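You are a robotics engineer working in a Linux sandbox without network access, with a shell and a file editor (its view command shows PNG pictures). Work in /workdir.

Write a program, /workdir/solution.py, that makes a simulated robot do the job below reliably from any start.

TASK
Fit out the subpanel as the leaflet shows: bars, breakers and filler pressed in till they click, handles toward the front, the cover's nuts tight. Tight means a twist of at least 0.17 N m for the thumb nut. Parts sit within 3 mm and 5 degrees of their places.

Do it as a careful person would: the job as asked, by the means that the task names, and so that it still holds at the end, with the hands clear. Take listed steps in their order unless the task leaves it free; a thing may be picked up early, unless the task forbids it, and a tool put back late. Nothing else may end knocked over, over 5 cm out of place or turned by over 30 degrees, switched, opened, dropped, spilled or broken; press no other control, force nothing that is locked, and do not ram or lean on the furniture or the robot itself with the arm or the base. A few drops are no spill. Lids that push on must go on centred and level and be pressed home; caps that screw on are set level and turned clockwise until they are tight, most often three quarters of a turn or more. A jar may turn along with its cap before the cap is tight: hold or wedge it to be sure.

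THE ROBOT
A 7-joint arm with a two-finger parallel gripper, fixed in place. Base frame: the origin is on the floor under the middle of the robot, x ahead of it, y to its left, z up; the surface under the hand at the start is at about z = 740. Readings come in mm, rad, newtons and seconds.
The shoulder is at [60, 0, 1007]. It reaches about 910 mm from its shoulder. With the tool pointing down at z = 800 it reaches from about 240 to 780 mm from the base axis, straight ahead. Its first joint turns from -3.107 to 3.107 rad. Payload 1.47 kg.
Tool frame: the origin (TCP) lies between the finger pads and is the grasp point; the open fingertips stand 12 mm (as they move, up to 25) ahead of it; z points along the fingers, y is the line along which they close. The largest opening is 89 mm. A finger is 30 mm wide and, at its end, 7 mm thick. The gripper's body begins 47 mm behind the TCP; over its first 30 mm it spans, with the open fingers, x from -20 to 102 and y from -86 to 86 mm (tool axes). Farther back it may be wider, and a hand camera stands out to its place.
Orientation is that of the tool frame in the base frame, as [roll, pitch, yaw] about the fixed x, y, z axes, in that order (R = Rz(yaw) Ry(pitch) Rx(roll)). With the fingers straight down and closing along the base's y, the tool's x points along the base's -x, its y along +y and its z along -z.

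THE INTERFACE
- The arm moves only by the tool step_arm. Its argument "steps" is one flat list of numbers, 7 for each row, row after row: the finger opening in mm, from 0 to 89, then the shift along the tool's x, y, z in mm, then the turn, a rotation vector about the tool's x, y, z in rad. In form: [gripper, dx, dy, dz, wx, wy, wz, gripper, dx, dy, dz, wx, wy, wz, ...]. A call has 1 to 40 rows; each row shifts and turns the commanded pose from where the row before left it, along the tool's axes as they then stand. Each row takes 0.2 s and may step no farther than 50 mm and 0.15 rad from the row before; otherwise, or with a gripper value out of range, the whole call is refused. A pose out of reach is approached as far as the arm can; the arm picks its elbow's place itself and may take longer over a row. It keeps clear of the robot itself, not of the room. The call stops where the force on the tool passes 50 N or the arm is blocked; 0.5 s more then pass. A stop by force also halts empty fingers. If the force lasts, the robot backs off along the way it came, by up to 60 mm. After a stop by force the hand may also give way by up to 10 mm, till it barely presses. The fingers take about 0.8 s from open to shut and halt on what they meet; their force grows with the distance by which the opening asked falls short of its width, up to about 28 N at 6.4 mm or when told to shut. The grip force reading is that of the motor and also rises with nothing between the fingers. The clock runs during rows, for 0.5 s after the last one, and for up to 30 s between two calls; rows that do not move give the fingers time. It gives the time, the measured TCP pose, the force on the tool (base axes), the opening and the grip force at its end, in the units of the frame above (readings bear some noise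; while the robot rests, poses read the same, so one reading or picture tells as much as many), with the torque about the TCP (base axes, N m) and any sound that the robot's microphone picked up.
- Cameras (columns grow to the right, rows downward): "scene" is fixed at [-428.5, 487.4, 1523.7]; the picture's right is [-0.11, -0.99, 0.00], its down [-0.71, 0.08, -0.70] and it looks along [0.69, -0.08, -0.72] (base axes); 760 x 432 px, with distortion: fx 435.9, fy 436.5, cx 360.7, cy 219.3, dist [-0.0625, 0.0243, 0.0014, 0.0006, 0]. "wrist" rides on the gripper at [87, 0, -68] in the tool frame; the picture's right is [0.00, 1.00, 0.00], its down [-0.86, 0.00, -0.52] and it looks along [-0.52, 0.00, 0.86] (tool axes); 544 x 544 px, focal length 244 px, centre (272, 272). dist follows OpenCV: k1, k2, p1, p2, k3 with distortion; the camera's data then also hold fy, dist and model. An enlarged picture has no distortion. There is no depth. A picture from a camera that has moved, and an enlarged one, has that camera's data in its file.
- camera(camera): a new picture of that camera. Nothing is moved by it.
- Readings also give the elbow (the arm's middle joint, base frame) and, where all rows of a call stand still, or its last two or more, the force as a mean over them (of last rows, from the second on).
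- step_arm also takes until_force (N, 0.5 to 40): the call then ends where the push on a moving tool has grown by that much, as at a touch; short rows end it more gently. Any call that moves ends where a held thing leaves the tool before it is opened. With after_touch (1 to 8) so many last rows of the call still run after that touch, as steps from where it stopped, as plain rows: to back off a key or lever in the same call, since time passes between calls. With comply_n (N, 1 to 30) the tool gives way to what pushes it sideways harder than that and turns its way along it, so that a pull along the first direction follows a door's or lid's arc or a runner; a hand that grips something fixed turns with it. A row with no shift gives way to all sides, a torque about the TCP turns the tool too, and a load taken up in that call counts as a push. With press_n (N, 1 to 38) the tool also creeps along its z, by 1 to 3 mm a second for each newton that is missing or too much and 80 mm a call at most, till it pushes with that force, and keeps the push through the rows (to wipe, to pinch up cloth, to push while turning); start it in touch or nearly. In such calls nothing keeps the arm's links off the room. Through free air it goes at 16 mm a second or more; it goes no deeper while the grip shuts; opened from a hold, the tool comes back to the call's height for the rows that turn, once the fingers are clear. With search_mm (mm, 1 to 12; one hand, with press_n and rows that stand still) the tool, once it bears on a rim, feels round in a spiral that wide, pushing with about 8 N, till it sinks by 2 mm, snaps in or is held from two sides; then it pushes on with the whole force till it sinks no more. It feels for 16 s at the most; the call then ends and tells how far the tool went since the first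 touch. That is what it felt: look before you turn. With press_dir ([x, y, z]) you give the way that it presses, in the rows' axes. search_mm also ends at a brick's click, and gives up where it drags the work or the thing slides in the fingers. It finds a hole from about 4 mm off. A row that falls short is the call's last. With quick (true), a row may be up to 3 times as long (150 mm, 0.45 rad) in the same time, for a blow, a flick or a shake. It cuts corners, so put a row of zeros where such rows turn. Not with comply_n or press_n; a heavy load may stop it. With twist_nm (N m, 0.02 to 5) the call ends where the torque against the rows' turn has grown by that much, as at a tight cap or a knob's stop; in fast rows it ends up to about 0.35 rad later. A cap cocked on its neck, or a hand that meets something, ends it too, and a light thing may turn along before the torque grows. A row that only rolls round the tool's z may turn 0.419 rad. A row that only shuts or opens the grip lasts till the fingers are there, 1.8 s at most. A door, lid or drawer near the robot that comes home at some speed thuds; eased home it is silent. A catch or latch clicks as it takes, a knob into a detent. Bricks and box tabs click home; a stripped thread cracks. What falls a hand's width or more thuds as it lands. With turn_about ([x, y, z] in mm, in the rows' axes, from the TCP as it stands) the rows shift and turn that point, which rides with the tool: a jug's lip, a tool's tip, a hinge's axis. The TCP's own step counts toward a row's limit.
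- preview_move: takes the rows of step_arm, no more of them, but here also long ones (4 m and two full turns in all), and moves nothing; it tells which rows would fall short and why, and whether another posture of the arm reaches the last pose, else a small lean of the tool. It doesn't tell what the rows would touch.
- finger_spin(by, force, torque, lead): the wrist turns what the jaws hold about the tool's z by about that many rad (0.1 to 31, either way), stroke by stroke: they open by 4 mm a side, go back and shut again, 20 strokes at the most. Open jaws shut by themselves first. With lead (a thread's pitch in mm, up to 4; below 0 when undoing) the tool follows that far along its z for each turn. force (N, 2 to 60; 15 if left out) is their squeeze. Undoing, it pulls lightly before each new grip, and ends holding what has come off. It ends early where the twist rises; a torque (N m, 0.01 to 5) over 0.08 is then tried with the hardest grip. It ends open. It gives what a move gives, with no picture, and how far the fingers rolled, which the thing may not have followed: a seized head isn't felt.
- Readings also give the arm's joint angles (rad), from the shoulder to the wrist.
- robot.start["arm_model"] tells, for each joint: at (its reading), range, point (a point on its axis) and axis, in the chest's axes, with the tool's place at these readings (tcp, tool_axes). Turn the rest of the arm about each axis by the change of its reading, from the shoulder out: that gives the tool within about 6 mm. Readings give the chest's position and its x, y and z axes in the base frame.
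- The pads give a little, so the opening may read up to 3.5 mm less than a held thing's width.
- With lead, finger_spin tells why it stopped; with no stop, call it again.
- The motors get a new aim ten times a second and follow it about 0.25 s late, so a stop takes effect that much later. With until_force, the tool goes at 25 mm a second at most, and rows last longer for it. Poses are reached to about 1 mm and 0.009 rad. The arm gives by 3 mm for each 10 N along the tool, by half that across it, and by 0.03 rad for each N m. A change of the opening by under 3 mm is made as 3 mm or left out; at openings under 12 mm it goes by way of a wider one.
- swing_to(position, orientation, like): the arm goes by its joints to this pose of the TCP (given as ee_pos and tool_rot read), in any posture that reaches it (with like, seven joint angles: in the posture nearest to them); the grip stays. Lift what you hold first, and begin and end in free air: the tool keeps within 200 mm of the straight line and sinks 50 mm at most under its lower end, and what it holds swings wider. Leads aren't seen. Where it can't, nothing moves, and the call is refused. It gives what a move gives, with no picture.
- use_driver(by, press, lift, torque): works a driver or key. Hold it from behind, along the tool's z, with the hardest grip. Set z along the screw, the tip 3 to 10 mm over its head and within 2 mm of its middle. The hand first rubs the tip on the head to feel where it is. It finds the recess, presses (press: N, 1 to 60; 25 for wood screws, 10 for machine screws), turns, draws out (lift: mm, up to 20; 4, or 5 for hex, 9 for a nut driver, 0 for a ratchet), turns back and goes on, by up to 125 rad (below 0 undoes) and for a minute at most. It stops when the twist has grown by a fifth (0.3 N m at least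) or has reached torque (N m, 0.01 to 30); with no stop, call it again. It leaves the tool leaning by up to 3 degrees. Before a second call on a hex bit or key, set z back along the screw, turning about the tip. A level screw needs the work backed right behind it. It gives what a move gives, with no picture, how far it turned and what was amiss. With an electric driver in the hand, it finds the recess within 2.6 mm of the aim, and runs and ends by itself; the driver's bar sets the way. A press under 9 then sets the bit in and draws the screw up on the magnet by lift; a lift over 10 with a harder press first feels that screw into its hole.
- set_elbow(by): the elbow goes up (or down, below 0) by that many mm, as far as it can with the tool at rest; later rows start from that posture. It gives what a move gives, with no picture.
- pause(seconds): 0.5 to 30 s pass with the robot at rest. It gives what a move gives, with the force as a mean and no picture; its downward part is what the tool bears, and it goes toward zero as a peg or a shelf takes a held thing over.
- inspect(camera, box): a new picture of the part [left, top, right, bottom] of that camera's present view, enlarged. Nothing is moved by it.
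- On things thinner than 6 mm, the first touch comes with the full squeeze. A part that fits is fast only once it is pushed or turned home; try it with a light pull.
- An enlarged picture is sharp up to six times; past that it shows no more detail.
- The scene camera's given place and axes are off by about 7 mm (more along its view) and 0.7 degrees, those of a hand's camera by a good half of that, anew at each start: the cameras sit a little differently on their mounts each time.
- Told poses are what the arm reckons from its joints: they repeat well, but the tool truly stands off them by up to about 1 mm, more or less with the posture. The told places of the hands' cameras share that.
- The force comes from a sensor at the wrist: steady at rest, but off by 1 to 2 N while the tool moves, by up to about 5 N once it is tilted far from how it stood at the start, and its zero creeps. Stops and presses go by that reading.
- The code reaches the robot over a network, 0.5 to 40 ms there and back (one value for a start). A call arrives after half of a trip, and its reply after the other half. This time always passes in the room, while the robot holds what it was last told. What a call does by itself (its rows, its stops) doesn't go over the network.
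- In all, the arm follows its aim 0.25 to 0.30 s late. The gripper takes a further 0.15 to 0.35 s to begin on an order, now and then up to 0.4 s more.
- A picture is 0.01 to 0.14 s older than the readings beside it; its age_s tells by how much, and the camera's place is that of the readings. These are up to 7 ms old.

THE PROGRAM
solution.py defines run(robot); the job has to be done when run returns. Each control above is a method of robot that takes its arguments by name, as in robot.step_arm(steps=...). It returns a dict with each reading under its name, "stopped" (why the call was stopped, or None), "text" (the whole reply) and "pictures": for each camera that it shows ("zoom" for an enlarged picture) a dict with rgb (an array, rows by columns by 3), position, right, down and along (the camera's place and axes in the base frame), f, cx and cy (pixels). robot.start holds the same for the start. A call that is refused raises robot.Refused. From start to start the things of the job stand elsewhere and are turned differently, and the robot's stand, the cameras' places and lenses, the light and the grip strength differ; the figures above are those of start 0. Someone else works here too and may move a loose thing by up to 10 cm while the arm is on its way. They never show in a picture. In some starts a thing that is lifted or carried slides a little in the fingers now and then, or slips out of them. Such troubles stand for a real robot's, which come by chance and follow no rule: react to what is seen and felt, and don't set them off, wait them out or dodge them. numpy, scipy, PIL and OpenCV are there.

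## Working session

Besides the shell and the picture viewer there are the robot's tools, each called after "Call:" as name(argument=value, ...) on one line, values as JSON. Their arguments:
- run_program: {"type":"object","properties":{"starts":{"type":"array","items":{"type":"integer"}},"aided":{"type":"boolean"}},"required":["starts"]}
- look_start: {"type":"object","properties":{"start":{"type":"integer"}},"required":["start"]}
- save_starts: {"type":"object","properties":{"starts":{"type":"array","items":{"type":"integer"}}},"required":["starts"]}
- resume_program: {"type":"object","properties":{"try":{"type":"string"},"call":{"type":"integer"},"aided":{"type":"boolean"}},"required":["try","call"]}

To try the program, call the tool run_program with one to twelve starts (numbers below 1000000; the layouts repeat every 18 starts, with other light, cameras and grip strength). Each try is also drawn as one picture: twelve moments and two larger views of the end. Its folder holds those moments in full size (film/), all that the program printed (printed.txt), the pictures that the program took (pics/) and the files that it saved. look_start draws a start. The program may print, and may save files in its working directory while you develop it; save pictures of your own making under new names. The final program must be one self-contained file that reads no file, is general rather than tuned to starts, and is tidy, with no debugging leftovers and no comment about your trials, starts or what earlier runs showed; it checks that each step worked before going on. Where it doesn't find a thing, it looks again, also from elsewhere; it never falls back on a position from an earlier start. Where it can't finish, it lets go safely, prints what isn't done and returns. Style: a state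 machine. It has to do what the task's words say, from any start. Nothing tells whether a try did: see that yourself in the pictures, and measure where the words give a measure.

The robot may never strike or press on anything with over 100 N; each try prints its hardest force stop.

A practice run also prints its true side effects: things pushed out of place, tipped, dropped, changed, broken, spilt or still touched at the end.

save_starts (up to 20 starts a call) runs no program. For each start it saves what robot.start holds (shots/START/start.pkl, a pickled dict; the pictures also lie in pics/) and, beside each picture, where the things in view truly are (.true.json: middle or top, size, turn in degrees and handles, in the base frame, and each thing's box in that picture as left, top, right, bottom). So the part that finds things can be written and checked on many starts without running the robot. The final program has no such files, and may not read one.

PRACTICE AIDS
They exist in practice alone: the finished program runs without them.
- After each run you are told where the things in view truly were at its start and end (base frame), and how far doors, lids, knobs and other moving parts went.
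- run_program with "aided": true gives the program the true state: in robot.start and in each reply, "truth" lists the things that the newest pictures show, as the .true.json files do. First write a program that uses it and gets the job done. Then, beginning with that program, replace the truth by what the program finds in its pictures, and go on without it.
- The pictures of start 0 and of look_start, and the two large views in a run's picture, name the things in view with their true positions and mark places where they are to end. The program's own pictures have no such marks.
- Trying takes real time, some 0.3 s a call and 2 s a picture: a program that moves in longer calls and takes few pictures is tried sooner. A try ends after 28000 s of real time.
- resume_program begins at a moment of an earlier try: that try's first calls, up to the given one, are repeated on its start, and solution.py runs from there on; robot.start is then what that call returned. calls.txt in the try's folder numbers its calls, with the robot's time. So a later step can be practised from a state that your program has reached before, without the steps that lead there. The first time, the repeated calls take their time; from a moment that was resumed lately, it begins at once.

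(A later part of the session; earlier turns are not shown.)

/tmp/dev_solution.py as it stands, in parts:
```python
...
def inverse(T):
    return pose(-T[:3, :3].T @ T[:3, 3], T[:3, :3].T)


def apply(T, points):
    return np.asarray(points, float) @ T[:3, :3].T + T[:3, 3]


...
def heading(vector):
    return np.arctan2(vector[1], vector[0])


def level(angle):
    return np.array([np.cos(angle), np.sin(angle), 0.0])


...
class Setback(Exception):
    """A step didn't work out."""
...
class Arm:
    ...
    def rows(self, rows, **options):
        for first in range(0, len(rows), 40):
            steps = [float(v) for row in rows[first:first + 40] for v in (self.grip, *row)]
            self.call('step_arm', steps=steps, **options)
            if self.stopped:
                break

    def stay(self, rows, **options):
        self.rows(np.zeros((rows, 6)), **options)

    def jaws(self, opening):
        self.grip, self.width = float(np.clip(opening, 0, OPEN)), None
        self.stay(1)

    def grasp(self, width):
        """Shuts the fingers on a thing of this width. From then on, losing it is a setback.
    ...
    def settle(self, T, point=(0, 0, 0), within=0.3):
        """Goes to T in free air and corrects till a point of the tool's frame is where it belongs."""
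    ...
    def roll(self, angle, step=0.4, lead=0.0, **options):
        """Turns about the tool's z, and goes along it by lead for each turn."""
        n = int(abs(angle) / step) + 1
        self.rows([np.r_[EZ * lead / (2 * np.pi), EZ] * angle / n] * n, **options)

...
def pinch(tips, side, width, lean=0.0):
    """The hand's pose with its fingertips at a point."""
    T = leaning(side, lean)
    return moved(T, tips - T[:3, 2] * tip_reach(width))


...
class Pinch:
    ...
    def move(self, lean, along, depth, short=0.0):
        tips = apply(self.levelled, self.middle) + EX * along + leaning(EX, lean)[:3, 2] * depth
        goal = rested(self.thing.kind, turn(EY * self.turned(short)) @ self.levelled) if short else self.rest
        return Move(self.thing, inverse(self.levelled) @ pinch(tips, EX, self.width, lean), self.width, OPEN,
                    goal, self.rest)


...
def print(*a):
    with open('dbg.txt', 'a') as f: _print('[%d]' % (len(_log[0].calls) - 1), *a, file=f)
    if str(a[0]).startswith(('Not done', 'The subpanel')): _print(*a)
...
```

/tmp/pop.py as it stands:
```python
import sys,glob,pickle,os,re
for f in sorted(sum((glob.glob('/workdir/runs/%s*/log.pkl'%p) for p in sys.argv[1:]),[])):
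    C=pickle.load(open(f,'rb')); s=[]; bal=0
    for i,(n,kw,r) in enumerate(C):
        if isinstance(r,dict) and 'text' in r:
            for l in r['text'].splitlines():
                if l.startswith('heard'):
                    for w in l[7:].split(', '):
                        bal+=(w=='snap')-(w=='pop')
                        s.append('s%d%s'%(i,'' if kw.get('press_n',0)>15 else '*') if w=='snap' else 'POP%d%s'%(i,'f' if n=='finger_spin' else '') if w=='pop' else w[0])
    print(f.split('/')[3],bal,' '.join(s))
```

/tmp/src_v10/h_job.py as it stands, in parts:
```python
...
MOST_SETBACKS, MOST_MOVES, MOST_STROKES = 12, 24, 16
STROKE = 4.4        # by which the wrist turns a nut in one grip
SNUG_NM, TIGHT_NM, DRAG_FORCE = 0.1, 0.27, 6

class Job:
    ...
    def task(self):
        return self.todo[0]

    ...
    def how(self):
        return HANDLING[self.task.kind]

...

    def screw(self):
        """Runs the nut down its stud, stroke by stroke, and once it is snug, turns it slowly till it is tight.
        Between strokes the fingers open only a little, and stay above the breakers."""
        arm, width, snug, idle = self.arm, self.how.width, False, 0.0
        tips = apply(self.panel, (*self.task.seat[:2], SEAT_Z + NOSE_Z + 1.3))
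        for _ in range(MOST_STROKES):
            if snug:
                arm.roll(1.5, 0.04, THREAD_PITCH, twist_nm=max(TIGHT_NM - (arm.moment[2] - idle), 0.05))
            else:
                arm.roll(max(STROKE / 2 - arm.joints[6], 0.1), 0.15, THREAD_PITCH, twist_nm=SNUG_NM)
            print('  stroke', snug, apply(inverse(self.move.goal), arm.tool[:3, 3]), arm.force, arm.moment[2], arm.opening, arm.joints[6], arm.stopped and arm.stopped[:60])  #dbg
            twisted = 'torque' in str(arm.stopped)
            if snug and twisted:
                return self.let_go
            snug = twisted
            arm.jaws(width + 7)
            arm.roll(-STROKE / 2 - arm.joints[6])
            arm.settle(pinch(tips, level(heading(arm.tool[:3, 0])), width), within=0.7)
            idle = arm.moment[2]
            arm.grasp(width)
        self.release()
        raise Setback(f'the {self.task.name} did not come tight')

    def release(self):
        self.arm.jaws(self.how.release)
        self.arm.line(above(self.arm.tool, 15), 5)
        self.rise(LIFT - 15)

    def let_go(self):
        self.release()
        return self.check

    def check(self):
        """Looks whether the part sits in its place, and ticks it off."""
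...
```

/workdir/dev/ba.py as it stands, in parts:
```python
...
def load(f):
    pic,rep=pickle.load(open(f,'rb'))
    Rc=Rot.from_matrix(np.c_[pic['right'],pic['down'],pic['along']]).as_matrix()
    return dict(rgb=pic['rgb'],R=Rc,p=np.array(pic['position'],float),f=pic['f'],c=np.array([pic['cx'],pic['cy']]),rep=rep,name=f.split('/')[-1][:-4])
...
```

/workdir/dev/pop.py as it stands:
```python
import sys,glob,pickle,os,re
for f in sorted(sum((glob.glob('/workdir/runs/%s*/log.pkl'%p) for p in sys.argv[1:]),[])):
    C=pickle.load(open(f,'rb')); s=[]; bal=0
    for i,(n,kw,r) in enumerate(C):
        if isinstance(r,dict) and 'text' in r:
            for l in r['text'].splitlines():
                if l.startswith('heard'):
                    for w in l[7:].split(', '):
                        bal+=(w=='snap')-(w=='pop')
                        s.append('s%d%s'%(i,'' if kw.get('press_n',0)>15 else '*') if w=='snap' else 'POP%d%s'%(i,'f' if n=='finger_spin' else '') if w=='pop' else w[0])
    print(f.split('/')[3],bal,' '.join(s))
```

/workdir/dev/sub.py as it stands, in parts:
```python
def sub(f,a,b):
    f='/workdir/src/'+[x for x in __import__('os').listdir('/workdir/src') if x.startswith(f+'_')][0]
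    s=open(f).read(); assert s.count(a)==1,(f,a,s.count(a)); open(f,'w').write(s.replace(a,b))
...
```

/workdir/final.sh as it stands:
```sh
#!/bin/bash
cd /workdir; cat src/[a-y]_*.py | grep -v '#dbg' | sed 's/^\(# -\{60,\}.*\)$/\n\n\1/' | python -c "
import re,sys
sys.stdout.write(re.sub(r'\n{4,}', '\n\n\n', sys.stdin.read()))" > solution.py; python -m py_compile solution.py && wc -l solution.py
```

```bash
cd /workdir; cat > /tmp/mn.py <<'EOF'
import pickle,glob,numpy as np
for d in sorted(glob.glob('runs/04[23]_start*')):
    L=pickle.load(open(d+'/log.pkl','rb'))
    P=[r for n,k,r in L if n=='pause' and isinstance(r,dict) and r['finger_gap']>80 and abs(abs(r['tool_rot'][0])-3.14)<0.6]
    m=np.array([r['moment'][2] for r in P])
    g=[r['finger_force'] for n,k,r in L if isinstance(r,dict) and 'finger_force' in r and 23<r['finger_gap']<26 and n=='step_arm' and k['steps'][0]==0]
    tw=[(r['moment'][2],round(r['joint angles'][6],2)) for n,k,r in L if isinstance(r,dict) and k.get('twist_nm',0)>0.11]
    print(d,len(m),m.mean().round(3),m.std().round(3),'grip',np.median(g),np.max(g),tw)
EOF
python /tmp/mn.py
```

```text
runs/042_start62 135 -0.003 0.037 grip 27.9 28.8 [(-0.18, -1.73), (-0.09, -1.9)]
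runs/042_start63 129 0.036 0.04 grip 27.9 28.4 [(-0.13, -1.64), (-0.05, -1.83)]
runs/042_start64 129 -0.008 0.017 grip 27.9 28.5 [(-0.19, -1.81), (-0.08, -1.89)]
runs/042_start65 122 0.002 0.019 grip 27.8 28.5 [(-0.18, -1.82), (-0.09, -1.68)]
runs/042_start66 331 0.058 0.063 grip 27.9 28.6 [(-0.06, -2.0), (-0.12, -1.89)]
runs/042_start67 136 -0.06 0.119 grip 27.9 28.7 [(-0.09, -1.77), (-0.14, -1.63)]
runs/042_start68 113 -0.008 0.031 grip 27.9 28.6 [(-0.15, -1.73), (-0.14, -1.58)]
runs/042_start69 125 -0.001 0.017 grip 27.9 28.4 [(-0.18, -1.7), (-0.15, -1.68)]
runs/043_start70 114 0.004 0.029 grip 27.9 28.6 [(-0.13, -1.78), (-0.07, -1.82)]
runs/043_start71 117 -0.003 0.018 grip 27.9 28.4 [(-0.03, -1.65), (-0.16, -1.55)]
runs/043_start72 135 -0.013 0.058 grip 27.9 28.6 [(-0.17, -1.8), (-0.19, -1.97)]
runs/043_start73 138 0.006 0.02 grip 27.9 28.5 [(-0.17, -1.84), (-0.2, -1.9)]
runs/043_start74 122 0.002 0.021 grip 27.9 28.5 [(-0.03, -1.82), (-0.07, -1.99)]
runs/043_start75 137 -0.047 0.079 grip 27.85 28.8 [(-0.16, -1.9), (-0.15, -1.89)]
runs/043_start76 116 0.019 0.053 grip 27.9 28.4 [(-0.06, -1.68), (-0.18, -1.76)]
runs/043_start77 114 0.004 0.023 grip 27.9 28.6 [(-0.11, -1.93), (-0.18, -1.96)]
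```

```bash
cd /workdir; cat dev/sub.py; python - <<'EOF'
exec(open('dev/sub.py').read())
s=open('src/h_job.py').read()
a=s.index('    def screw(self):'); b=s.index('    def release(self):')
new='''    def screw(self):
        """Runs the nut down its stud, stroke by stroke, and tightens it once it is snug.
        Between strokes the fingers open only a little, and stay above the breakers."""
        arm, width = self.arm, self.how.width
        tips = apply(self.panel, (*self.task.seat[:2], SEAT_Z + NOSE_Z + 1.3))
        for _ in range(MOST_STROKES):
            arm.roll(max(STROKE / 2 - arm.joints[6], 0.1), 0.15, THREAD_PITCH, twist_nm=SNUG_NM)
            print('  stroke', apply(inverse(self.move.goal), arm.tool[:3, 3]), arm.force, arm.moment[2], arm.opening, arm.joints[6], arm.stopped and arm.stopped[:60])  #dbg
            snug = 'torque' in str(arm.stopped)
            arm.jaws(width + 7)
            arm.roll(-STROKE / 2 - arm.joints[6])
            arm.settle(pinch(tips, level(heading(arm.tool[:3, 0])), width), within=0.7)
            arm.stay(3)
            idle = arm.moment[2]
            arm.grasp(width)
            if snug and self.tighten(idle):
                return self.let_go
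        self.release()
        raise Setback(f'the {self.task.name} did not come tight')

    def tighten(self, idle):
        """Turns a snug nut on in short steps, and reads the twist at rest after each. Tells whether it is tight.
        The fingers slip on the knurl and a single reading may be off, so the third highest one counts."""
        twists = [0.0, 0.0]
        for _ in range(34):
            self.arm.rows(np.outer((0.03, 0.03, 0, 0), (0, 0, 0, 0, 0, 1)))
            twists.append(self.arm.moment[2] - idle)
            if sorted(twists)[-3] >= AMPLE_NM:
                break
        print('  tighten', round(idle, 2), round(sorted(twists)[-3], 2), np.array(twists[2:]).round(2).tolist())  #dbg
        return sorted(twists)[-3] >= TIGHT_NM

'''
s=s[:a]+new+s[b:]
s=s.replace("SNUG_NM, TIGHT_NM, DRAG_FORCE = 0.1, 0.27, 6","SNUG_NM, TIGHT_NM, AMPLE_NM = 0.1, 0.21, 0.27\nDRAG_FORCE = 6")
open('src/h_job.py','w').write(s)
EOF
./build.sh dev/log.py
```

```text
def sub(f,a,b):
    f='/workdir/src/'+[x for x in __import__('os').listdir('/workdir/src') if x.startswith(f+'_')][0]
    s=open(f).read(); assert s.count(a)==1,(f,a,s.count(a)); open(f,'w').write(s.replace(a,b))
def between(f,a,b,new):
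    f='/workdir/src/'+[x for x in __import__('os').listdir('/workdir/src') if x.startswith(f+'_')][0]
    s=open(f).read(); assert s.count(a)==1,(f,a,s.count(a)); i=s.index(a); j=s.index(b,i+1) if b else len(s); open(f,'w').write(s[:i]+new+s[j:])
2471 solution.py
```

Call:
run_program(starts=[78,79,80,81,82,83])

```text
start 78: the program ran to its end; ended at 1796 s after 1215 calls; force stops 0; side effects: none; picture: runs/047_start78/film.png
truly, at the start (base frame, mm): panel cover middle [251.0, 598.0, 769.0], turned -135.0 degrees; terminal bar middle [313.0, 332.0, 749.0], turned -34.0 degrees; terminal bar middle [453.0, 199.0, 745.0], turned 13.0 degrees; double breaker middle [825.0, 217.0, 765.0], turned 120.0 degrees; arc fault breaker middle [607.0, 223.0, 774.0], turned -24.0 degrees; single breaker middle [772.0, 269.0, 774.0], turned -54.0 degrees; ground fault breaker middle [746.0, 146.0, 774.0], turned -24.0 degrees; single breaker middle [707.0, 183.0, 774.0], turned -48.0 degrees; arc fault breaker middle [699.0, 341.0, 774.0], turned -59.0 degrees; filler plate middle [688.0, 89.0, 750.0], turned 30.0 degrees; thumb nut middle [505.0, 151.0, 747.0], turned -30.0 degrees; thumb nut middle [591.0, 133.0, 747.0], turned -71.0 degrees
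truly, at the end (base frame, mm): panel cover middle [481.0, 411.0, 821.0], turned -45.0 degrees; double breaker middle [445.0, 482.0, 796.0], turned -45.0 degrees; arc fault breaker middle [472.0, 455.0, 796.0], turned -45.0 degrees; single breaker middle [526.0, 402.0, 796.0], turned -45.0 degrees; ground fault breaker middle [508.0, 420.0, 796.0], turned -45.0 degrees; single breaker middle [490.0, 437.0, 796.0], turned -45.0 degrees; arc fault breaker middle [544.0, 384.0, 796.0], turned -45.0 degrees; filler plate middle [563.0, 366.0, 817.0], turned 135.0 degrees; thumb nut middle [387.0, 490.0, 819.0], turned -41.0 degrees; thumb nut middle [561.0, 316.0, 819.0], turned -69.0 degrees; subpanel leaflet middle [539.0, 732.0, 873.0], turned -55.0 degrees
The subpanel is fitted out.
cpu 79 calls 1216 pics 181

start 79: the program ran to its end; ended at 1349 s after 912 calls; force stops 0; side effects: none; picture: runs/047_start79/film.png
truly, at the start (base frame, mm): panel cover middle [191.0, 584.0, 769.0], turned 34.0 degrees; terminal bar middle [271.0, 284.0, 745.0], turned -100.0 degrees; terminal bar middle [405.0, 185.0, 749.0], turned -53.0 degrees; double breaker middle [735.0, 44.0, 765.0], turned -149.0 degrees; arc fault breaker middle [558.0, 177.0, 774.0], turned -56.0 degrees; single breaker middle [705.0, 222.0, 774.0], turned -53.0 degrees; ground fault breaker middle [620.0, 13.0, 774.0], turned -64.0 degrees; single breaker middle [634.0, 155.0, 774.0], turned -18.0 degrees; arc fault breaker middle [640.0, 285.0, 774.0], turned -67.0 degrees; filler plate middle [355.0, 254.0, 750.0], turned 128.0 degrees; thumb nut middle [453.0, 130.0, 747.0], turned -33.0 degrees; thumb nut middle [497.0, 108.0, 747.0], turned -14.0 degrees
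truly, at the end (base frame, mm): panel cover middle [446.0, 374.0, 821.0], turned -45.0 degrees; double breaker middle [410.0, 447.0, 796.0], turned -45.0 degrees; arc fault breaker middle [437.0, 420.0, 796.0], turned -45.0 degrees; single breaker middle [491.0, 366.0, 796.0], turned -45.0 degrees; ground fault breaker middle [473.0, 384.0, 796.0], turned -45.0 degrees; single breaker middle [455.0, 402.0, 796.0], turned -45.0 degrees; arc fault breaker middle [509.0, 348.0, 796.0], turned -45.0 degrees; filler plate middle [528.0, 329.0, 817.0], turned 135.0 degrees; thumb nut middle [351.0, 455.0, 819.0], turned 16.0 degrees; thumb nut middle [525.0, 281.0, 819.0], turned -18.0 degrees; subpanel leaflet middle [553.0, 690.0, 873.0], turned -36.0 degrees
The subpanel is fitted out.
cpu 34 calls 913 pics 134

start 80: the program ran to its end; ended at 1492 s after 1026 calls; force stops 0; side effects: none; picture: runs/047_start80/film.png
truly, at the start (base frame, mm): panel cover middle [145.0, 633.0, 769.0], turned -135.0 degrees; terminal bar middle [211.0, 360.0, 745.0], turned -58.0 degrees; terminal bar middle [290.0, 295.0, 745.0], turned 40.0 degrees; double breaker middle [709.0, 263.0, 774.0], turned -28.0 degrees; arc fault breaker middle [485.0, 248.0, 774.0], turned -42.0 degrees; single breaker middle [650.0, 328.0, 774.0], turned -61.0 degrees; ground fault breaker middle [620.0, 170.0, 774.0], turned -77.0 degrees; single breaker middle [573.0, 223.0, 774.0], turned -52.0 degrees; arc fault breaker middle [541.0, 342.0, 752.0], turned -12.0 degrees; filler plate middle [722.0, 95.0, 750.0], turned -15.0 degrees; thumb nut middle [305.0, 244.0, 747.0], turned -79.0 degrees; thumb nut middle [470.0, 139.0, 747.0], turned -31.0 degrees
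truly, at the end (base frame, mm): panel cover middle [375.0, 445.0, 821.0], turned -45.0 degrees; double breaker middle [339.0, 518.0, 796.0], turned -45.0 degrees; arc fault breaker middle [366.0, 491.0, 796.0], turned -45.0 degrees; single breaker middle [420.0, 437.0, 796.0], turned -45.0 degrees; ground fault breaker middle [402.0, 455.0, 796.0], turned -45.0 degrees; single breaker middle [384.0, 473.0, 796.0], turned -45.0 degrees; arc fault breaker middle [438.0, 419.0, 796.0], turned -45.0 degrees; filler plate middle [456.0, 400.0, 817.0], turned -45.0 degrees; thumb nut middle [281.0, 525.0, 819.0], turned -13.0 degrees; thumb nut middle [455.0, 351.0, 819.0], turned -50.0 degrees; subpanel leaflet middle [436.0, 749.0, 873.0], turned -41.0 degrees
The subpanel is fitted out.
cpu 56 calls 1027 pics 148

start 81: the program ran to its end; ended at 1553 s after 1048 calls; force stops 0; side effects: none; picture: runs/047_start81/film.png
truly, at the start (base frame, mm): panel cover middle [617.0, 410.0, 769.0], turned 12.0 degrees; terminal bar middle [445.0, 208.0, 745.0], turned 45.0 degrees; terminal bar middle [472.0, 56.0, 745.0], turned -87.0 degrees; double breaker middle [729.0, -232.0, 774.0], turned -98.0 degrees; arc fault breaker middle [594.0, -55.0, 774.0], turned -88.0 degrees; single breaker middle [748.0, -140.0, 774.0], turned -92.0 degrees; ground fault breaker middle [579.0, -249.0, 774.0], turned -64.0 degrees; single breaker middle [610.0, -130.0, 774.0], turned -59.0 degrees; arc fault breaker middle [745.0, -49.0, 774.0], turned -106.0 degrees; filler plate middle [445.0, -176.0, 750.0], turned -14.0 degrees; thumb nut middle [464.0, -27.0, 747.0], turned -73.0 degrees; thumb nut middle [532.0, -177.0, 747.0], turned -155.0 degrees
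truly, at the end (base frame, mm): panel cover middle [630.0, 150.0, 821.0], turned -90.0 degrees; double breaker middle [656.0, 226.0, 796.0], turned -90.0 degrees; arc fault breaker middle [656.0, 188.0, 796.0], turned -90.0 degrees; single breaker middle [656.0, 112.0, 796.0], turned -90.0 degrees; ground fault breaker middle [656.0, 138.0, 796.0], turned -90.0 degrees; single breaker middle [656.0, 163.0, 796.0], turned -90.0 degrees; arc fault breaker middle [656.0, 87.0, 796.0], turned -90.0 degrees; filler plate middle [656.0, 60.0, 817.0], turned 90.0 degrees; thumb nut middle [620.0, 273.0, 819.0], turned 36.0 degrees; thumb nut middle [620.0, 27.0, 819.0], turned -161.0 degrees; subpanel leaflet middle [921.0, 251.0, 873.0], turned -93.0 degrees
The subpanel is fitted out.
cpu 52 calls 1049 pics 150

start 82: the program ran to its end; ended at 1321 s after 922 calls; force stops 0; side effects: none; picture: runs/047_start82/film.png
truly, at the start (base frame, mm): panel cover middle [82.0, 605.0, 769.0], turned 115.0 degrees; terminal bar middle [188.0, 325.0, 745.0], turned -113.0 degrees; terminal bar middle [231.0, 232.0, 749.0], turned -65.0 degrees; double breaker middle [698.0, 142.0, 765.0], turned 94.0 degrees; arc fault breaker middle [455.0, 220.0, 774.0], turned -58.0 degrees; single breaker middle [606.0, 212.0, 752.0], turned -25.0 degrees; ground fault breaker middle [573.0, 98.0, 774.0], turned -23.0 degrees; single breaker middle [500.0, 132.0, 774.0], turned -74.0 degrees; arc fault breaker middle [527.0, 299.0, 774.0], turned -60.0 degrees; filler plate middle [505.0, -7.0, 750.0], turned 73.0 degrees; thumb nut middle [340.0, 152.0, 747.0], turned -53.0 degrees; thumb nut middle [404.0, 165.0, 747.0], turned -33.0 degrees
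truly, at the end (base frame, mm): panel cover middle [339.0, 410.0, 821.0], turned -45.0 degrees; double breaker middle [304.0, 482.0, 796.0], turned -45.0 degrees; arc fault breaker middle [331.0, 455.0, 796.0], turned -45.0 degrees; single breaker middle [385.0, 402.0, 796.0], turned -45.0 degrees; ground fault breaker middle [367.0, 420.0, 796.0], turned -45.0 degrees; single breaker middle [349.0, 437.0, 796.0], turned -45.0 degrees; arc fault breaker middle [403.0, 384.0, 796.0], turned -45.0 degrees; filler plate middle [421.0, 365.0, 817.0], turned 135.0 degrees; thumb nut middle [245.0, 490.0, 819.0], turned -44.0 degrees; thumb nut middle [419.0, 316.0, 819.0], turned -60.0 degrees; subpanel leaflet middle [445.0, 682.0, 873.0], turned -41.0 degrees
The subpanel is fitted out.
cpu 29 calls 923 pics 130

start 83: the program ran to its end; ended at 1454 s after 980 calls; force stops 0; side effects: none; picture: runs/047_start83/film.png
truly, at the start (base frame, mm): panel cover middle [145.0, 704.0, 769.0], turned -135.0 degrees; terminal bar middle [191.0, 468.0, 745.0], turned -127.0 degrees; terminal bar middle [324.0, 313.0, 745.0], turned -113.0 degrees; double breaker middle [704.0, 311.0, 774.0], turned -45.0 degrees; arc fault breaker middle [509.0, 319.0, 774.0], turned -20.0 degrees; single breaker middle [625.0, 351.0, 774.0], turned -58.0 degrees; ground fault breaker middle [485.0, 150.0, 774.0], turned -50.0 degrees; single breaker middle [546.0, 230.0, 774.0], turned -80.0 degrees; arc fault breaker middle [577.0, 386.0, 774.0], turned -60.0 degrees; filler plate middle [389.0, 215.0, 750.0], turned 63.0 degrees; thumb nut middle [437.0, 279.0, 747.0], turned -57.0 degrees; thumb nut middle [449.0, 222.0, 747.0], turned -49.0 degrees
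truly, at the end (base frame, mm): panel cover middle [375.0, 517.0, 821.0], turned -45.0 degrees; double breaker middle [339.0, 588.0, 796.0], turned -45.0 degrees; arc fault breaker middle [366.0, 562.0, 796.0], turned -45.0 degrees; single breaker middle [420.0, 508.0, 796.0], turned -45.0 degrees; ground fault breaker middle [402.0, 526.0, 796.0], turned -45.0 degrees; single breaker middle [384.0, 544.0, 796.0], turned -45.0 degrees; arc fault breaker middle [438.0, 490.0, 796.0], turned -45.0 degrees; filler plate middle [457.0, 472.0, 817.0], turned 135.0 degrees; thumb nut middle [455.0, 422.0, 819.0], turned -103.0 degrees; thumb nut middle [281.0, 596.0, 819.0], turned -54.0 degrees; subpanel leaflet middle [527.0, 818.0, 873.0], turned -54.0 degrees
The subpanel is fitted out.
cpu 43 calls 981 pics 141
```

```bash
cd /workdir; python dev/pop.py 047; grep -h "tighten\|Setback" runs/047_start*/dbg.txt | cut -c1-260; cp -r src /tmp/src_v11
```

```text
047_start78 9 s96 s171 s283 s491 s571 s629 s704 s795 s1198
047_start79 9 s102 s177 s268 s321 s371 s423 s479 s543 s895
047_start80 9 s160 s233 s286 s345 s499 s555 s614 s671 s1009
047_start81 9 s152 s252 s382 s435 s490 s543 s597 s677 s1031
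047_start82 9 s104 s172 s250 s306 s360 s418 s466 s567 s905
047_start83 9 s131 s226 s313 s370 s430 s484 s534 s597 s963
[323] Setback in carry: the thing slipped out of the fingers
[378] Setback in carry: the thing slipped out of the fingers
[971]   tighten 0.02 0.3 [0.07, 0.08, 0.13, 0.08, 0.19, 0.19, 0.2, 0.25, 0.31, 0.27, 0.21, 0.22, 0.19, 0.17, 0.1, 0.18, 0.27, 0.18, 0.31, 0.22, 0.2, 0.2, 0.11, 0.13, 0.06, 0.27, 0.23, 0.3]
[1104]   tighten 0.03 0.27 [0.06, 0.1, 0.08, 0.18, 0.22, 0.17, 0.2, 0.28, 0.26, 0.27, 0.22, 0.17, 0.22, 0.17, 0.1, 0.08, 0.2, 0.23, 0.22, 0.21, 0.2, 0.13, 0.15, 0.1, 0.02, 0.08, 0.23, 0.38]
[1136] Setback in carry: the thing slipped out of the fingers
[699]   tighten -0.01 0.27 [0.05, 0.08, 0.09, 0.12, 0.09, 0.11, 0.24, 0.18, 0.19, 0.29, 0.29, 0.27]
[827]   tighten 0.0 0.3 [0.06, 0.09, 0.1, 0.1, 0.09, 0.12, 0.13, 0.17, 0.18, 0.2, 0.25, 0.3, 0.3, 0.25, 0.21, 0.21, 0.15, 0.14, 0.13, 0.15, 0.16, 0.32]
[375] Setback in take: the hand met something on its way to the arc fault breaker
[829]   tighten 0.0 0.29 [0.08, 0.11, 0.12, 0.12, 0.18, 0.14, 0.12, 0.09, 0.13, 0.22, 0.23, 0.3, 0.35, 0.29]
[968]   tighten 0.0 0.26 [0.09, 0.09, 0.12, 0.18, 0.2, 0.2, 0.22, 0.2, 0.2, 0.19, 0.14, 0.09, 0.09, 0.24, 0.25, 0.26, 0.19, 0.19, 0.24, 0.22, 0.12, 0.06, 0.12, 0.23, 0.33, 0.24, 0.21, 0.23, 0.25, 0.15, 0.08, 0.1, 0.06, 0.27]
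[316] Setback in take: the fingers did not close on the thing as they should
[854]   tighten 0.0 0.28 [0.09, 0.08, 0.1, 0.1, 0.09, 0.15, 0.17, 0.16, 0.21, 0.22, 0.28, 0.29, 0.22, 0.21, 0.23, 0.15, 0.13, 0.09, 0.14, 0.16, 0.21, 0.28]
[984]   tighten -0.01 0.27 [0.07, 0.06, 0.1, 0.09, 0.08, 0.17, 0.21, 0.2, 0.18, 0.28, 0.32, 0.27]
[730]   tighten 0.0 0.3 [0.09, 0.07, 0.14, 0.15, 0.18, 0.15, 0.16, 0.11, 0.14, 0.09, 0.2, 0.16, 0.2, 0.3, 0.32, 0.31]
[860]   tighten -0.02 0.27 [0.04, 0.06, 0.05, 0.14, 0.14, 0.11, 0.18, 0.24, 0.19, 0.21, 0.3, 0.29, 0.27]
[253] Setback in approach: the double breaker is not where it was
[773]   tighten 0.01 0.27 [0.08, 0.08, 0.14, 0.17, 0.21, 0.25, 0.23, 0.2, 0.21, 0.2, 0.14, 0.13, 0.02, 0.23, 0.19, 0.31, 0.29, 0.23, 0.22, 0.15, 0.2, 0.15, 0.08, 0.19, 0.21, 0.27]
[917]   tighten 0.02 0.26 [0.04, 0.07, 0.1, 0.13, 0.14, 0.22, 0.17, 0.12, 0.1, 0.05, 0.1, 0.25, 0.16, 0.23, 0.33, 0.17, 0.23, 0.18, 0.18, 0.16, 0.15, 0.05, 0.24, 0.2, 0.26, 0.25, 0.24, 0.2, 0.18, 0.14, -0.02, 0.11, 0.33, 0.2]
```

```bash
cd /workdir; grep -n -B8 -A8 "Setback" runs/047_start80/dbg.txt | cut -c1-220; grep -n -B8 -A8 "Setback" runs/047_start81/dbg.txt | cut -c1-220
cat > solution.py <<'EOF'
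import numpy as np
def run(robot):
    def nut():
        r = robot.camera(camera='wrist')
        return [(x['centre'][2], x['yaw']) for x in r['truth'] if 'nut' in x['name'] and x['centre'][2] > 800]
    r = robot.pause(seconds=.5); print(r['moment'], r['joint angles'][6], nut())
    for i in range(16):
        r = robot.step_arm(steps=[0,0,0,0,0,0,0.02]*2 + [0]*14)
        print(r['moment'][2], r['joint angles'][6], nut())
EOF
```

```text
67-[343]   line [ 0.04 -0.15 17.48] [ 0.07  0.21 -0.1 ] [ 0.21  0.21 -0.1 ]
68-[344]   bears [-0.38  0.16  0.38] [-0.3  0.1 -0.2] 3
69-[345]   press 22 4 0 [-33.35  26.4   92.71] [ -7.2 -10.4  20.4] 42.1
70-[362]   check [-0.15 -0.19 -0.78] 0.66 844
71-[362] Done: arc fault breaker in slot 3
72-[369] study arc fault breaker [1. 0. 0.] [ 0.42 -0.2  -0.15] 0.57 [0.09, 0.09, 0.62, 0.55, 0.37, 0.33]
73-[369] plan arc fault breaker (array([ 478., -120.,   12.]), array([1., 0., 0.])) from [190.6   45.69  11.13] lean [0, 0] 74 88 False
74-[372]   hover [-0.29 -0.1  -0.2 ] 0.76 244 [ 0.59  0.54  0.01  1.61 -0.01  0.99  0.79]
75:[375] Setback in take: the hand met something on its way to the arc fault breaker
76-[405] survey 9 2 8 of 8 []
77-[412] study arc fault breaker [1. 0. 0.] [0.38 0.02 0.17] 0.56 [0.07, 0.07, 0.58, 0.45, 0.42, 0.33]
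78-[412] plan arc fault breaker (array([ 478., -120.,   12.]), array([ 1., -0.,  0.])) from [226.43  -0.6   11.33] lean [-10, -10] 74 88 False
79-[415]   hover [-0.17  0.01 -0.15] 0.81 186 [ 0.57  0.34 -0.01  1.96 -0.18  0.72  0.89]
80-[423]   take [ 0.48 -0.33  0.17] [-1.58  5.53 -0.05] 74.1 [-0.7  0.5 -0.7] [ 0.58  0.53 -0.03  2.   -0.21  0.5   0.93]
81-[424]   carry 84 2 [-0.5 -0.  -0.   0.  -0.   0.   0.2]
82-[428]   set down -1.3721378996026488 [-0.3  0.5 -0.7] [ 0.14  0.52 -0.04  2.01 -0.21  0.51  1.07]
83-[439] study arc fault breaker [ 1. -0.  0.] [ 0.78  0.67 -1.53] 0.54 [0.08, 0.09, 0.66, 0.51, 0.35, 0.26]
54-[276] plan double breaker (array([ 520., -120.,    0.]), array([0., 0., 1.])) from [382.84  99.02  32.4 ] lean [0, 0] 50 64 False
55-[279]   hover [-0.43  0.37 -0.34] 0.74 243 [-0.34  1.06  0.    0.68  0.    1.4  -0.2 ]
56-[288]   take [0.53 0.34 0.16] [ 3.59  3.   -0.17] 50.2 [ 0.6 -0.3  0.2] [-0.33  1.13 -0.    0.85  0.    1.17 -0.2 ]
57-[289]   carry 28 2 [-0.4 -0.5  0.   0.9  0.  -0.4  0. ]
58-[293]   set down -1.039466975827395 [ 0.  -0.1 -1.9] [-0.67  0.62 -0.02  1.76  0.01  0.76 -0.17]
59-[304] study double breaker [0. 0. 1.] [ 0.41 -0.15 -0.64] 0.57 [0.86, 0.46]
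60-[304] plan double breaker final from [ 520.15 -119.59   32.86] lean [0, 0] 42 60 False
61-[307]   hover [-0.27 -0.08 -0.23] 0.64 312 [-0.64  0.42 -0.05  1.64  0.02  1.07  1.38]
62:[316] Setback in take: the fingers did not close on the thing as they should
63-[346] survey 9 2 10 of 10 []
64-[353] study double breaker [0. 0. 1.] [ 0.46  0.8  -0.58] 0.58 [0.86, 0.46]
65-[353] plan double breaker final from [ 478.8  -163.59   33.05] lean [0, 0] 42 60 False
66-[356]   hover [-0.14 -0.31 -0.28] 0.63 312 [-0.67  0.23 -0.01  1.92  0.    0.99  1.4 ]
67-[365]   take [ 0.34 -0.42  0.53] [-3.6  -2.    2.62] 42.2 [ 0.7 -0.4  0. ] [-0.66  0.38 -0.02  2.02  0.01  0.73  1.41]
68-[366]   inland [58.72  4.19 -0.  ]
69-[367]   carry 84 2 [ 1.   0.3 -0.  -0.4  0.   0.1  0.4]
70-[371]   slide 0.8
```

Call:
resume_program(try="047_start82", call=860, aided=true)

```text
start 82: the program ran to its end; ended at 1262 s after 34 calls; force stops 0; side effects: sub nut1 is still touched; picture: runs/048_start82/film.png
truly, at the start (base frame, mm): panel cover middle [82.0, 605.0, 769.0], turned 115.0 degrees; terminal bar middle [188.0, 325.0, 745.0], turned -113.0 degrees; terminal bar middle [231.0, 232.0, 749.0], turned -65.0 degrees; double breaker middle [698.0, 142.0, 765.0], turned 94.0 degrees; arc fault breaker middle [455.0, 220.0, 774.0], turned -58.0 degrees; single breaker middle [606.0, 212.0, 752.0], turned -25.0 degrees; ground fault breaker middle [573.0, 98.0, 774.0], turned -23.0 degrees; single breaker middle [500.0, 132.0, 774.0], turned -74.0 degrees; arc fault breaker middle [527.0, 299.0, 774.0], turned -60.0 degrees; filler plate middle [505.0, -7.0, 750.0], turned 73.0 degrees; thumb nut middle [340.0, 152.0, 747.0], turned -53.0 degrees; thumb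 nut middle [404.0, 165.0, 747.0], turned -33.0 degrees
truly, at the end (base frame, mm): panel cover middle [339.0, 410.0, 821.0], turned -45.0 degrees; double breaker middle [304.0, 482.0, 796.0], turned -45.0 degrees; arc fault breaker middle [331.0, 455.0, 796.0], turned -45.0 degrees; single breaker middle [385.0, 402.0, 796.0], turned -45.0 degrees; ground fault breaker middle [367.0, 420.0, 796.0], turned -45.0 degrees; single breaker middle [349.0, 437.0, 796.0], turned -45.0 degrees; arc fault breaker middle [403.0, 384.0, 796.0], turned -45.0 degrees; filler plate middle [505.0, -7.0, 750.0], turned 73.0 degrees; thumb nut middle [245.0, 490.0, 819.0], turned -44.0 degrees; thumb nut middle [419.0, 316.0, 819.0], turned -63.0 degrees; subpanel leaflet middle [445.0, 682.0, 873.0], turned -41.0 degrees
[-0.2, -0.09, 0.15] -1.414 [(819.0, -44.0), (819.0, -60.0)]
0.15 -1.374 [(819.0, -44.0), (819.0, -60.0)]
0.22 -1.333 [(819.0, -44.0), (819.0, -60.0)]
0.15 -1.288 [(819.0, -44.0), (819.0, -60.0)]
0.13 -1.258 [(819.0, -44.0), (819.0, -61.0)]
0.13 -1.213 [(819.0, -44.0), (819.0, -61.0)]
0.11 -1.18 [(819.0, -44.0), (819.0, -61.0)]
0.09 -1.127 [(819.0, -44.0), (819.0, -61.0)]
0.13 -1.091 [(819.0, -44.0), (819.0, -61.0)]
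0.16 -1.051 [(819.0, -44.0), (819.0, -61.0)]
0.24 -1.021 [(819.0, -44.0), (819.0, -61.0)]
0.22 -0.979 [(819.0, -44.0), (819.0, -62.0)]
0.23 -0.944 [(819.0, -44.0), (819.0, -62.0)]
0.25 -0.902 [(819.0, -44.0), (819.0, -62.0)]
0.24 -0.859 [(819.0, -44.0), (819.0, -63.0)]
0.23 -0.817 [(819.0, -44.0), (819.0, -63.0)]
0.2 -0.775 [(819.0, -44.0), (819.0, -63.0)]
```

```bash
cd /workdir; ./final.sh; awk 'length>120' solution.py | wc -l; grep -n "dbg\|_dump\|open(\|pickle\|truth" solution.py; python -m pyflakes solution.py 2>&1 | head; sed -n 1,400p solution.py
```

```text
2396 solution.py
0
python3.13: No module named pyflakes
"""Fits out the kitchen subpanel as its leaflet shows.

The hand's camera finds the box and the parts by fitting their shapes to its pictures. A state
machine then takes the parts in the leaflet's order: it looks at a part, stands it up or brings
it within reach if need be, takes it, and presses it in till it clicks (or, for a nut, runs it
down till it is tight). It looks at each fitted part before it goes on. After a slip or a miss
it looks over the bench anew, and seeks what is missing.

Lengths are in mm, angles in rad; a pose is a 4 x 4 matrix. The panel frame has its origin on
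the bench under the middle of the box, x along the slots from 1 to 8, y to the back, z up.
"""
import itertools
from collections import Counter
from dataclasses import dataclass, replace
from functools import cached_property, lru_cache

import cv2
import numpy as np
from scipy import ndimage
from scipy.optimize import least_squares
from scipy.spatial import ConvexHull
from scipy.spatial.transform import Rotation


# ---------------------------------------------------------------- poses

EX, EY, EZ = np.eye(3)
DEG = np.pi / 180


def pose(position=(0, 0, 0), rotation=None):
    T = np.eye(4)
    T[:3, 3] = position
    if rotation is not None:
        T[:3, :3] = rotation
    return T


def shift(x=0.0, y=0.0, z=0.0):
    return pose((x, y, z))


def turn(vector):
    return pose(rotation=cv2.Rodrigues(np.asarray(vector, float))[0])


def flat(x, y, z, yaw):
    return shift(x, y, z) @ turn(EZ * yaw)


def inverse(T):
    return pose(-T[:3, :3].T @ T[:3, 3], T[:3, :3].T)


def apply(T, points):
    return np.asarray(points, float) @ T[:3, :3].T + T[:3, 3]


def twist(six):
    """The pose made of a shift and a rotation vector."""
    return shift(*six[:3]) @ turn(six[3:])


def rotation_vector(T):
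    return Rotation.from_matrix(T[:3, :3]).as_rotvec()


def unit(vector):
    return np.asarray(vector, float) / np.linalg.norm(vector)


def heading(vector):
    return np.arctan2(vector[1], vector[0])


def level(angle):
    return np.array([np.cos(angle), np.sin(angle), 0.0])


def leaning(side, lean=0.0):
    """The hand with its camera toward the level vector side; lean > 0 tips the camera down."""
    z = -EZ * np.cos(lean) - side * np.sin(lean)
    x = side * np.cos(lean) - EZ * np.sin(lean)
    return pose(rotation=np.c_[x, np.cross(z, x), z])


def way_up(across):
    """The steepest direction that is square to another."""
    return unit(EZ - across * across[2])


def moved(T, vector):
    return shift(*vector) @ T


def ramp(x, zero, one):
    return np.clip((x - zero) / (one - zero), 0, 1)


# ---------------------------------------------------------------- shapes

class Piece:
    """A convex solid, given by its corners."""

    def __init__(self, corners, paint=None):
        self.corners = np.asarray(corners, float)
        self.paint = paint
        self.hull = ConvexHull(self.corners)
        self.planes = np.unique(self.hull.equations.round(5), axis=0)
        self.low, self.high = self.corners.min(0), self.corners.max(0)

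    def edges(self):
        """Each sharp edge, as its two ends and the normals of its two faces."""
        hull = self.hull
        for i, (face, others) in enumerate(zip(hull.simplices, hull.neighbors)):
            for k, j in enumerate(others):
                normals = hull.equations[[i, j], :3]
                if i < j and normals[0] @ normals[1] < 0.999:
                    yield (*self.corners[np.delete(face, k)], *normals)

    def hides(self, eye, points):
        """Whether the solid lies between the eye and each point."""
        start = self.planes[:, :3] @ eye + self.planes[:, 3] + 0.12
        slope = (points - eye) @ self.planes[:, :3].T
        t = -start / np.where(np.abs(slope) < 1e-9, 1e-9, slope)
        enter = np.where(slope < 0, t, 0).max(1)
        leave = np.where(slope >= 0, t, 1).min(1)
        return np.maximum(enter, 0) < np.minimum(leave, 1)

    def distance(self, points):
        """A lower bound of each point's distance; below 0 inside."""
        faces = (points @ self.planes[:, :3].T + self.planes[:, 3]).max(1)
        beyond = np.maximum(np.maximum(self.low - points, points - self.high), 0)
        return np.where(faces > 0, np.maximum(faces, np.linalg.norm(beyond, axis=1)), faces)


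def block(xs, ys, zs, paint=None):
    return Piece(list(itertools.product(xs, ys, zs)), paint)


def prism(xs, profile, paint=None):
    """A profile in y and z, drawn out along x."""
    return Piece([(x, y, z) for x in xs for y, z in profile], paint)


def circle(centre, radius, normal=EZ, n=12):
    a = unit(np.cross(normal, EY if abs(normal[1]) < 0.9 else EX))
    angles = np.arange(n) * 2 * np.pi / n
    return centre + radius * (np.outer(np.cos(angles), a) + np.outer(np.sin(angles), np.cross(normal, a)))


def rectangle(xs, ys, z):
    return np.array([(xs[0], ys[0], z), (xs[1], ys[0], z), (xs[1], ys[1], z), (xs[0], ys[1], z)], float)


def both(a):
    return (-a, a)


@dataclass
class Mark:
    """A flat, convex patch on a surface: a label, a hole, a screw's head."""
    outline: np.ndarray
    normal: np.ndarray
    paint: str = None
    weight: float = 1.0


TONES = {'black': -1, 'white': 1, 'light': 1}


class Shape:
    """Solid pieces and marks, with sample points along the edges that a camera can make out.

    Pieces without a paint only hide things and stand in the way."""

    def __init__(self, pieces, marks=(), step=2.5):
        self.pieces, self.marks = pieces, marks
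        self.corners = np.vstack([p.corners for p in pieces])
        self.low, self.high = self.corners.min(0), self.corners.max(0)
        self.middle, self.radius = (self.low + self.high) / 2, np.linalg.norm(self.high - self.low) / 2
        lines = [(a, b, left, right, left + right, 1.0, p.paint, True)
                 for p in pieces if p.paint for a, b, left, right in p.edges() if np.linalg.norm(b - a) > 2.5]
        lines += [(a, b, m.normal, m.normal, (a + b) / 2 - m.outline.mean(0), m.weight, m.paint, False)
                  for m in marks for a, b in zip(m.outline, np.roll(m.outline, 1, 0))]
        rows = []
        for a, b, left, right, outward, weight, paint, solid in lines:
            n = max(1, round(np.linalg.norm(b - a) / step))
            rows += [np.r_[a + (b - a) * (i + 0.5) / n, unit(b - a), left, right, unit(outward),
                           weight, TONES.get(paint, 0), solid] for i in range(n)]
        rows = np.array(rows).reshape(-1, 18)
        self.points, self.tangents, self.left, self.right, self.outward = np.split(rows[:, :15], 5, axis=1)
        self.weights, self.tones, self.solid = rows[:, 15], rows[:, 16], rows[:, 17] > 0

    def hides(self, eye, points):
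        hidden = np.zeros(len(points), bool)
        for piece in self.pieces:
            hidden |= piece.hides(eye, points)
        return hidden

    def distance(self, points):
        return np.min([piece.distance(points) for piece in self.pieces], axis=0)

    @cached_property
    def swatches(self):
        """For each paint, points well within the faces that show it, and the normals there."""
        faces = [(mark.paint, mark.outline, mark.normal) for mark in self.marks]
        faces += [(piece.paint, piece.corners[np.abs(piece.corners @ plane[:3] + plane[3]) < 0.01], plane[:3])
                  for piece in self.pieces for plane in piece.planes]
        found = {}
        for paint, face, normal in faces:
            if paint and np.sort(np.ptp(face, axis=0))[1] > 3:
                offsets = face - face.mean(0)
                points = face.mean(0) + 0.8 * (offsets - np.clip(offsets, -4, 4))
                found.setdefault(paint, []).append(np.c_[points, np.tile(normal, (len(face), 1))])
        return {paint: np.split(np.vstack(rows), 2, axis=1) for paint, rows in found.items()}

    @cached_property
    def sparse(self):
        """The numbers of a few edge samples that aren't buried, and some inner points, from the middle."""
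        beside = self.points + self.outward + (self.left + self.right) / 2
        free = np.flatnonzero((self.distance(beside) > 0.2) & self.solid)
        body = self.pieces[0].corners
        inner = body.mean(0) + 0.7 * (body[::len(body) // 12 + 1] - body.mean(0))
        return free[np.linspace(0, len(free) - 1, 64).astype(int)], np.vstack([inner, body.mean(0)]) - self.middle

    @cached_property
    def hulls(self):
        """The pieces' corners as one array, and the normals of all their faces."""
        most = max(len(piece.corners) for piece in self.pieces)
        normals = np.vstack([piece.planes[:, :3] for piece in self.pieces])
        normals *= np.sign(normals @ (0.31, 0.57, 0.76))[:, None]
        return (np.array([np.resize(piece.corners, (most, 3)) for piece in self.pieces]),
                np.unique(normals.round(4), axis=0))


def gap(one, other, way=EZ, far=0.0):
    """A lower bound of the distance between two solids (shape, pose), while the first one goes so far that way."""
    (a, A), (b, B) = one, other
    apart = apply(B, b.middle) - apply(A, a.middle)
    rough = np.linalg.norm(apart - way * np.clip(apart @ way, 0, far)) - a.radius - b.radius
    if rough > 25:
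        return rough
    edges = np.cross(np.vstack([A[:3, :3].T, way])[:, None], np.vstack([B[:3, :3].T, way])).reshape(-1, 3)
    lengths = np.linalg.norm(edges, axis=1)
    axes = np.vstack([a.hulls[1] @ A[:3, :3].T, b.hulls[1] @ B[:3, :3].T, edges[lengths > 0.01]])
    axes /= np.linalg.norm(axes, axis=1)[:, None]
    first, second = apply(A, a.hulls[0]) @ axes.T, apply(B, b.hulls[0]) @ axes.T
    low, high = first.min(1) + far * np.minimum(axes @ way, 0), first.max(1) + far * np.maximum(axes @ way, 0)
    return np.maximum(low[:, None] - second.max(1), second.min(1) - high[:, None]).max(2).min()


def lowest(shape, T):
    return apply(T, shape.corners)[:, 2].min()


# ---------------------------------------------------------------- the things of the job

BENCH_Z = 740.0
SLOT_PITCH, SLOT_Y, PAN_Z, SEAT_Z = 25.4, 26.5, 21.0, 22.0
HOLDER_X, HOLDER_Y = 55.0, -60.0
STUD_X, STUD_Y, STUD_Z, RIM_Z = 124.0, -10.0, 83.0, 70.0
SHOULDER_Z, NOSE_Z, NOSE_LENGTH, BREAKER_LENGTH = 45.5, 57.8, 42.0, 74.0
HANDLE_Y, COVER_STAND, SCREW_PITCH, THREAD_PITCH = -36.0, 18.0, 12.0, 1.0


def slot_x(number):
    return (number - 4.5) * SLOT_PITCH


def breaker_shape(poles, body, handle, button=None):
    """Origin under the middle of the foot; the handle sits toward -y."""
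    half = poles * SLOT_PITCH / 2 - 0.35
    end, nose = BREAKER_LENGTH / 2, NOSE_LENGTH / 2
    grip = 5.5 if poles == 1 else 20.0
    pieces = [
        prism(both(half), [(s * y, z) for s in both(1)
                           for y, z in ((end - 1.5, 0), (end, 1.5), (end, SHOULDER_Z))], body),
        prism(both(half), [(s * y, z) for s in both(1)
                           for y, z in ((nose, SHOULDER_Z), (nose, NOSE_Z - 1.2), (nose - 1.2, NOSE_Z))], body),
        block(both(grip - 0.3), (-14.3, -7.7), (NOSE_Z, 67.0), handle)]
    if button:
        pieces.append(block(both(5.8), (8.3, 15.9), (NOSE_Z, NOSE_Z + 1.6), button))
    xs = (np.arange(poles) - (poles - 1) / 2) * SLOT_PITCH
    marks = [Mark(circle((x, -29.5, SHOULDER_Z + 0.5), 3.7), EZ) for x in xs]
    marks += [Mark(rectangle((x - 2, x + 2), both(end - 1.5), -0.1), -EZ) for x in xs]
    marks += [Mark(circle((s * half, y, z), 2.0, s * EX, 8), s * EX, None, 0.7)
              for s in both(1) for y, z in ((-28.5, 17.7), (28.5, 38.0))]
    return Shape(pieces, marks)


def bar_shape():
    xs = (np.arange(6) - 2.5) * SCREW_PITCH
    marks = [Mark(circle((x, s * 5, 9), 2.5, s * EY, 8), s * EY, 'black', 1.5) for x in xs for s in both(1)]
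    marks += [Mark(circle((x, 0, 18.4), 3.4, EZ, 8), EZ) for x in xs]
    return Shape([block(both(40), both(5), (0, 17.8), 'metal')], marks)


def nut_shape():
    head, boss = (Piece(np.vstack([circle((0, 0, z), radius, n=n) for z in zs]), paint)
                  for radius, zs, n, paint in ((12.0, (4.2, 14.3), 16, 'black'), (7.6, (0, 4.2), 12, 'metal')))
    return Shape([head, boss], [Mark(circle((0, 0, z), 3.0), s * EZ, None, 1.5) for s, z in ((1, 14.4), (-1, -0.1))])


def filler_shape():
    return Shape([block(both(12), both(26), (5, 7.3), 'black'), block(both(11.5), both(21.5), (0, 5), 'black'),
                  block(both(3), both(14), (7.3, 19.6), 'black')], step=2.0)


def cover_shape():
    """Origin under the middle of the sheet."""
    pieces = [block(both(144), both(99), (0, 2), 'grey'),
              block(both(35), (HANDLE_Y - 4, HANDLE_Y + 4), (2, 21.5), 'black')]
    marks = [Mark(rectangle(both(102.2), (4.5, 48.4), 2), EZ),
             Mark(rectangle(both(101.8), (56, 68.7), 2), EZ, 'white'),
             Mark(rectangle(both(50), (-87.3, -57.3), 2), EZ, 'yellow')]
    marks += [Mark(circle((x, STUD_Y, 2), 3.5), EZ, None) for x in both(STUD_X)]
    return Shape(pieces, marks, step=5.0)


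def box_shape():
    pieces = [block(both(155), both(109), (0, 12)), block(both(140), both(94), (12, 15)),
              block(both(107.5), (-16, 69), (15, PAN_Z), 'black'),
              block(both(107.5), (-16, -12), (PAN_Z, 35)), block(both(107.5), (65, 69), (PAN_Z, 35))]
    marks = [Mark(rectangle(both(101.6), (-31, -18.7), 15), EZ, 'white', 2.0),
             Mark(rectangle(both(137.7), both(91.9), 69.3), EZ, 'black', 0.7)]
    for s in both(1):
        bracket = (s * 112, s * 138), (STUD_Y - 11.9, STUD_Y + 11.9)
        pieces += [block((s * 138, s * 140), both(94), (15, 69.2)),
                   block(both(140), (s * 92, s * 94), (15, 69.2)),
                   block(*bracket, (66.5, 68.4)),
                   block((s * STUD_X - 3, s * STUD_X + 3), (STUD_Y - 3, STUD_Y + 3), (68.4, STUD_Z)),
                   block((s * 11.5, s * 98.5), (HOLDER_Y - 8.7, HOLDER_Y + 8.7), (15, PAN_Z), 'black')]
        pieces += [block((s * x, s * (x + 17)), (HOLDER_Y - 8, HOLDER_Y + 8), (PAN_Z, 29)) for x in (12, 81)]
        marks.append(Mark(rectangle(*bracket, 68.4), EZ, 'light', 2.0))
    pieces += [block(slot_x(n) + np.array(both(1)), ys, (PAN_Z, 31))
               for n in range(1, 9) for ys in ((-5, 7.5), (34, 55))]
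    return Shape(pieces, marks, step=4.0)


def board_shape(width):
    """Room for a leaning board; origin at the left end of its bottom edge."""
    return Shape([prism((-10, width + 10), [(-4, 0), (-4, 14), (165, 275), (400, 275), (400, 0)])])


SHAPES = {
    'double breaker': breaker_shape(2, 'black', 'red'),
    'single breaker': breaker_shape(1, 'black', 'blue'),
    'arc fault breaker': breaker_shape(1, 'grey', 'black', 'green'),
    'ground fault breaker': breaker_shape(1, 'white', 'black', 'yellow'),
    'terminal bar': bar_shape(),
    'thumb nut': nut_shape(),
    'filler plate': filler_shape(),
    'panel cover': cover_shape(),
}
BOX = box_shape()
STAND = Shape([block(both(165), both(120), (0, COVER_STAND))])


# ---------------------------------------------------------------- the hand

OPEN = 89.0
CAMERA_PITCH = 0.5435
CAMERA = shift(86.5, 0.0, -67.5) @ turn(-EY * CAMERA_PITCH) @ turn(EZ * np.pi / 2)


def tip_reach(opening):
    """How far the fingertips stand ahead of the TCP; the fingers swing on 55 mm links."""
    return float(np.sqrt(55 ** 2 - (opening / 2 - 9) ** 2) - 29.5)


@lru_cache(maxsize=None)
def finger_shape(opening):
    """The pad, its rib, the inner link and the bent outer link of each finger."""
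    y, z = opening / 2, tip_reach(opening)
    swing = np.arcsin((y - 9) / 55)
    bend = [(35 + r * np.sin(swing + a), r * np.cos(swing + a) - 90.5) for r, a in ((58, 0.38), (56, 0.5))]
    links = ([(y + 4, z - 38), (y + 15, z - 38), (y + 33, z - 58), (35, -90), (min(y + 3, 13), -72), (y + 3, z - 48)],
             [(y + 26, z - 54), (y + 33, z - 58), *bend, (42, -92)])
    pieces = []
    for s in both(1):
        pieces += [block(both(15), (s * y, s * (y + 7)), (z - 38, z)),
                   block(both(9), (s * (y + 6), s * (y + 13.5)), (z - 40, z - 7))]
        pieces += [prism(both(x), [(s * a, b) for a, b in link]) for x, link in zip((13, 6.5), links)]
    return Shape(pieces)


PALM = Shape([
    Piece([(s * x, t * y, z) for s in both(1) for t in both(1)
           for x, y, z in ((19, 48, -47), (38, 52, -120), (40, 44, -150))]),
    block((-66, -25), both(22), (-130, -82)),
    Piece([(x, y, z) for y in both(24) for x, z in ((72, -72), (101, -53), (116, -80), (86, -100))]),
    Piece([(x, y, z) for y in both(8) for x, z in ((35, -128), (35, -108), (90, -95), (85, -80))]),
])


# ---------------------------------------------------------------- pictures

BENCH_TINT = np.array([0.18, 0.0, -0.42])
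SHADE = 0.4  # how much darker an upright face is than a level one
```

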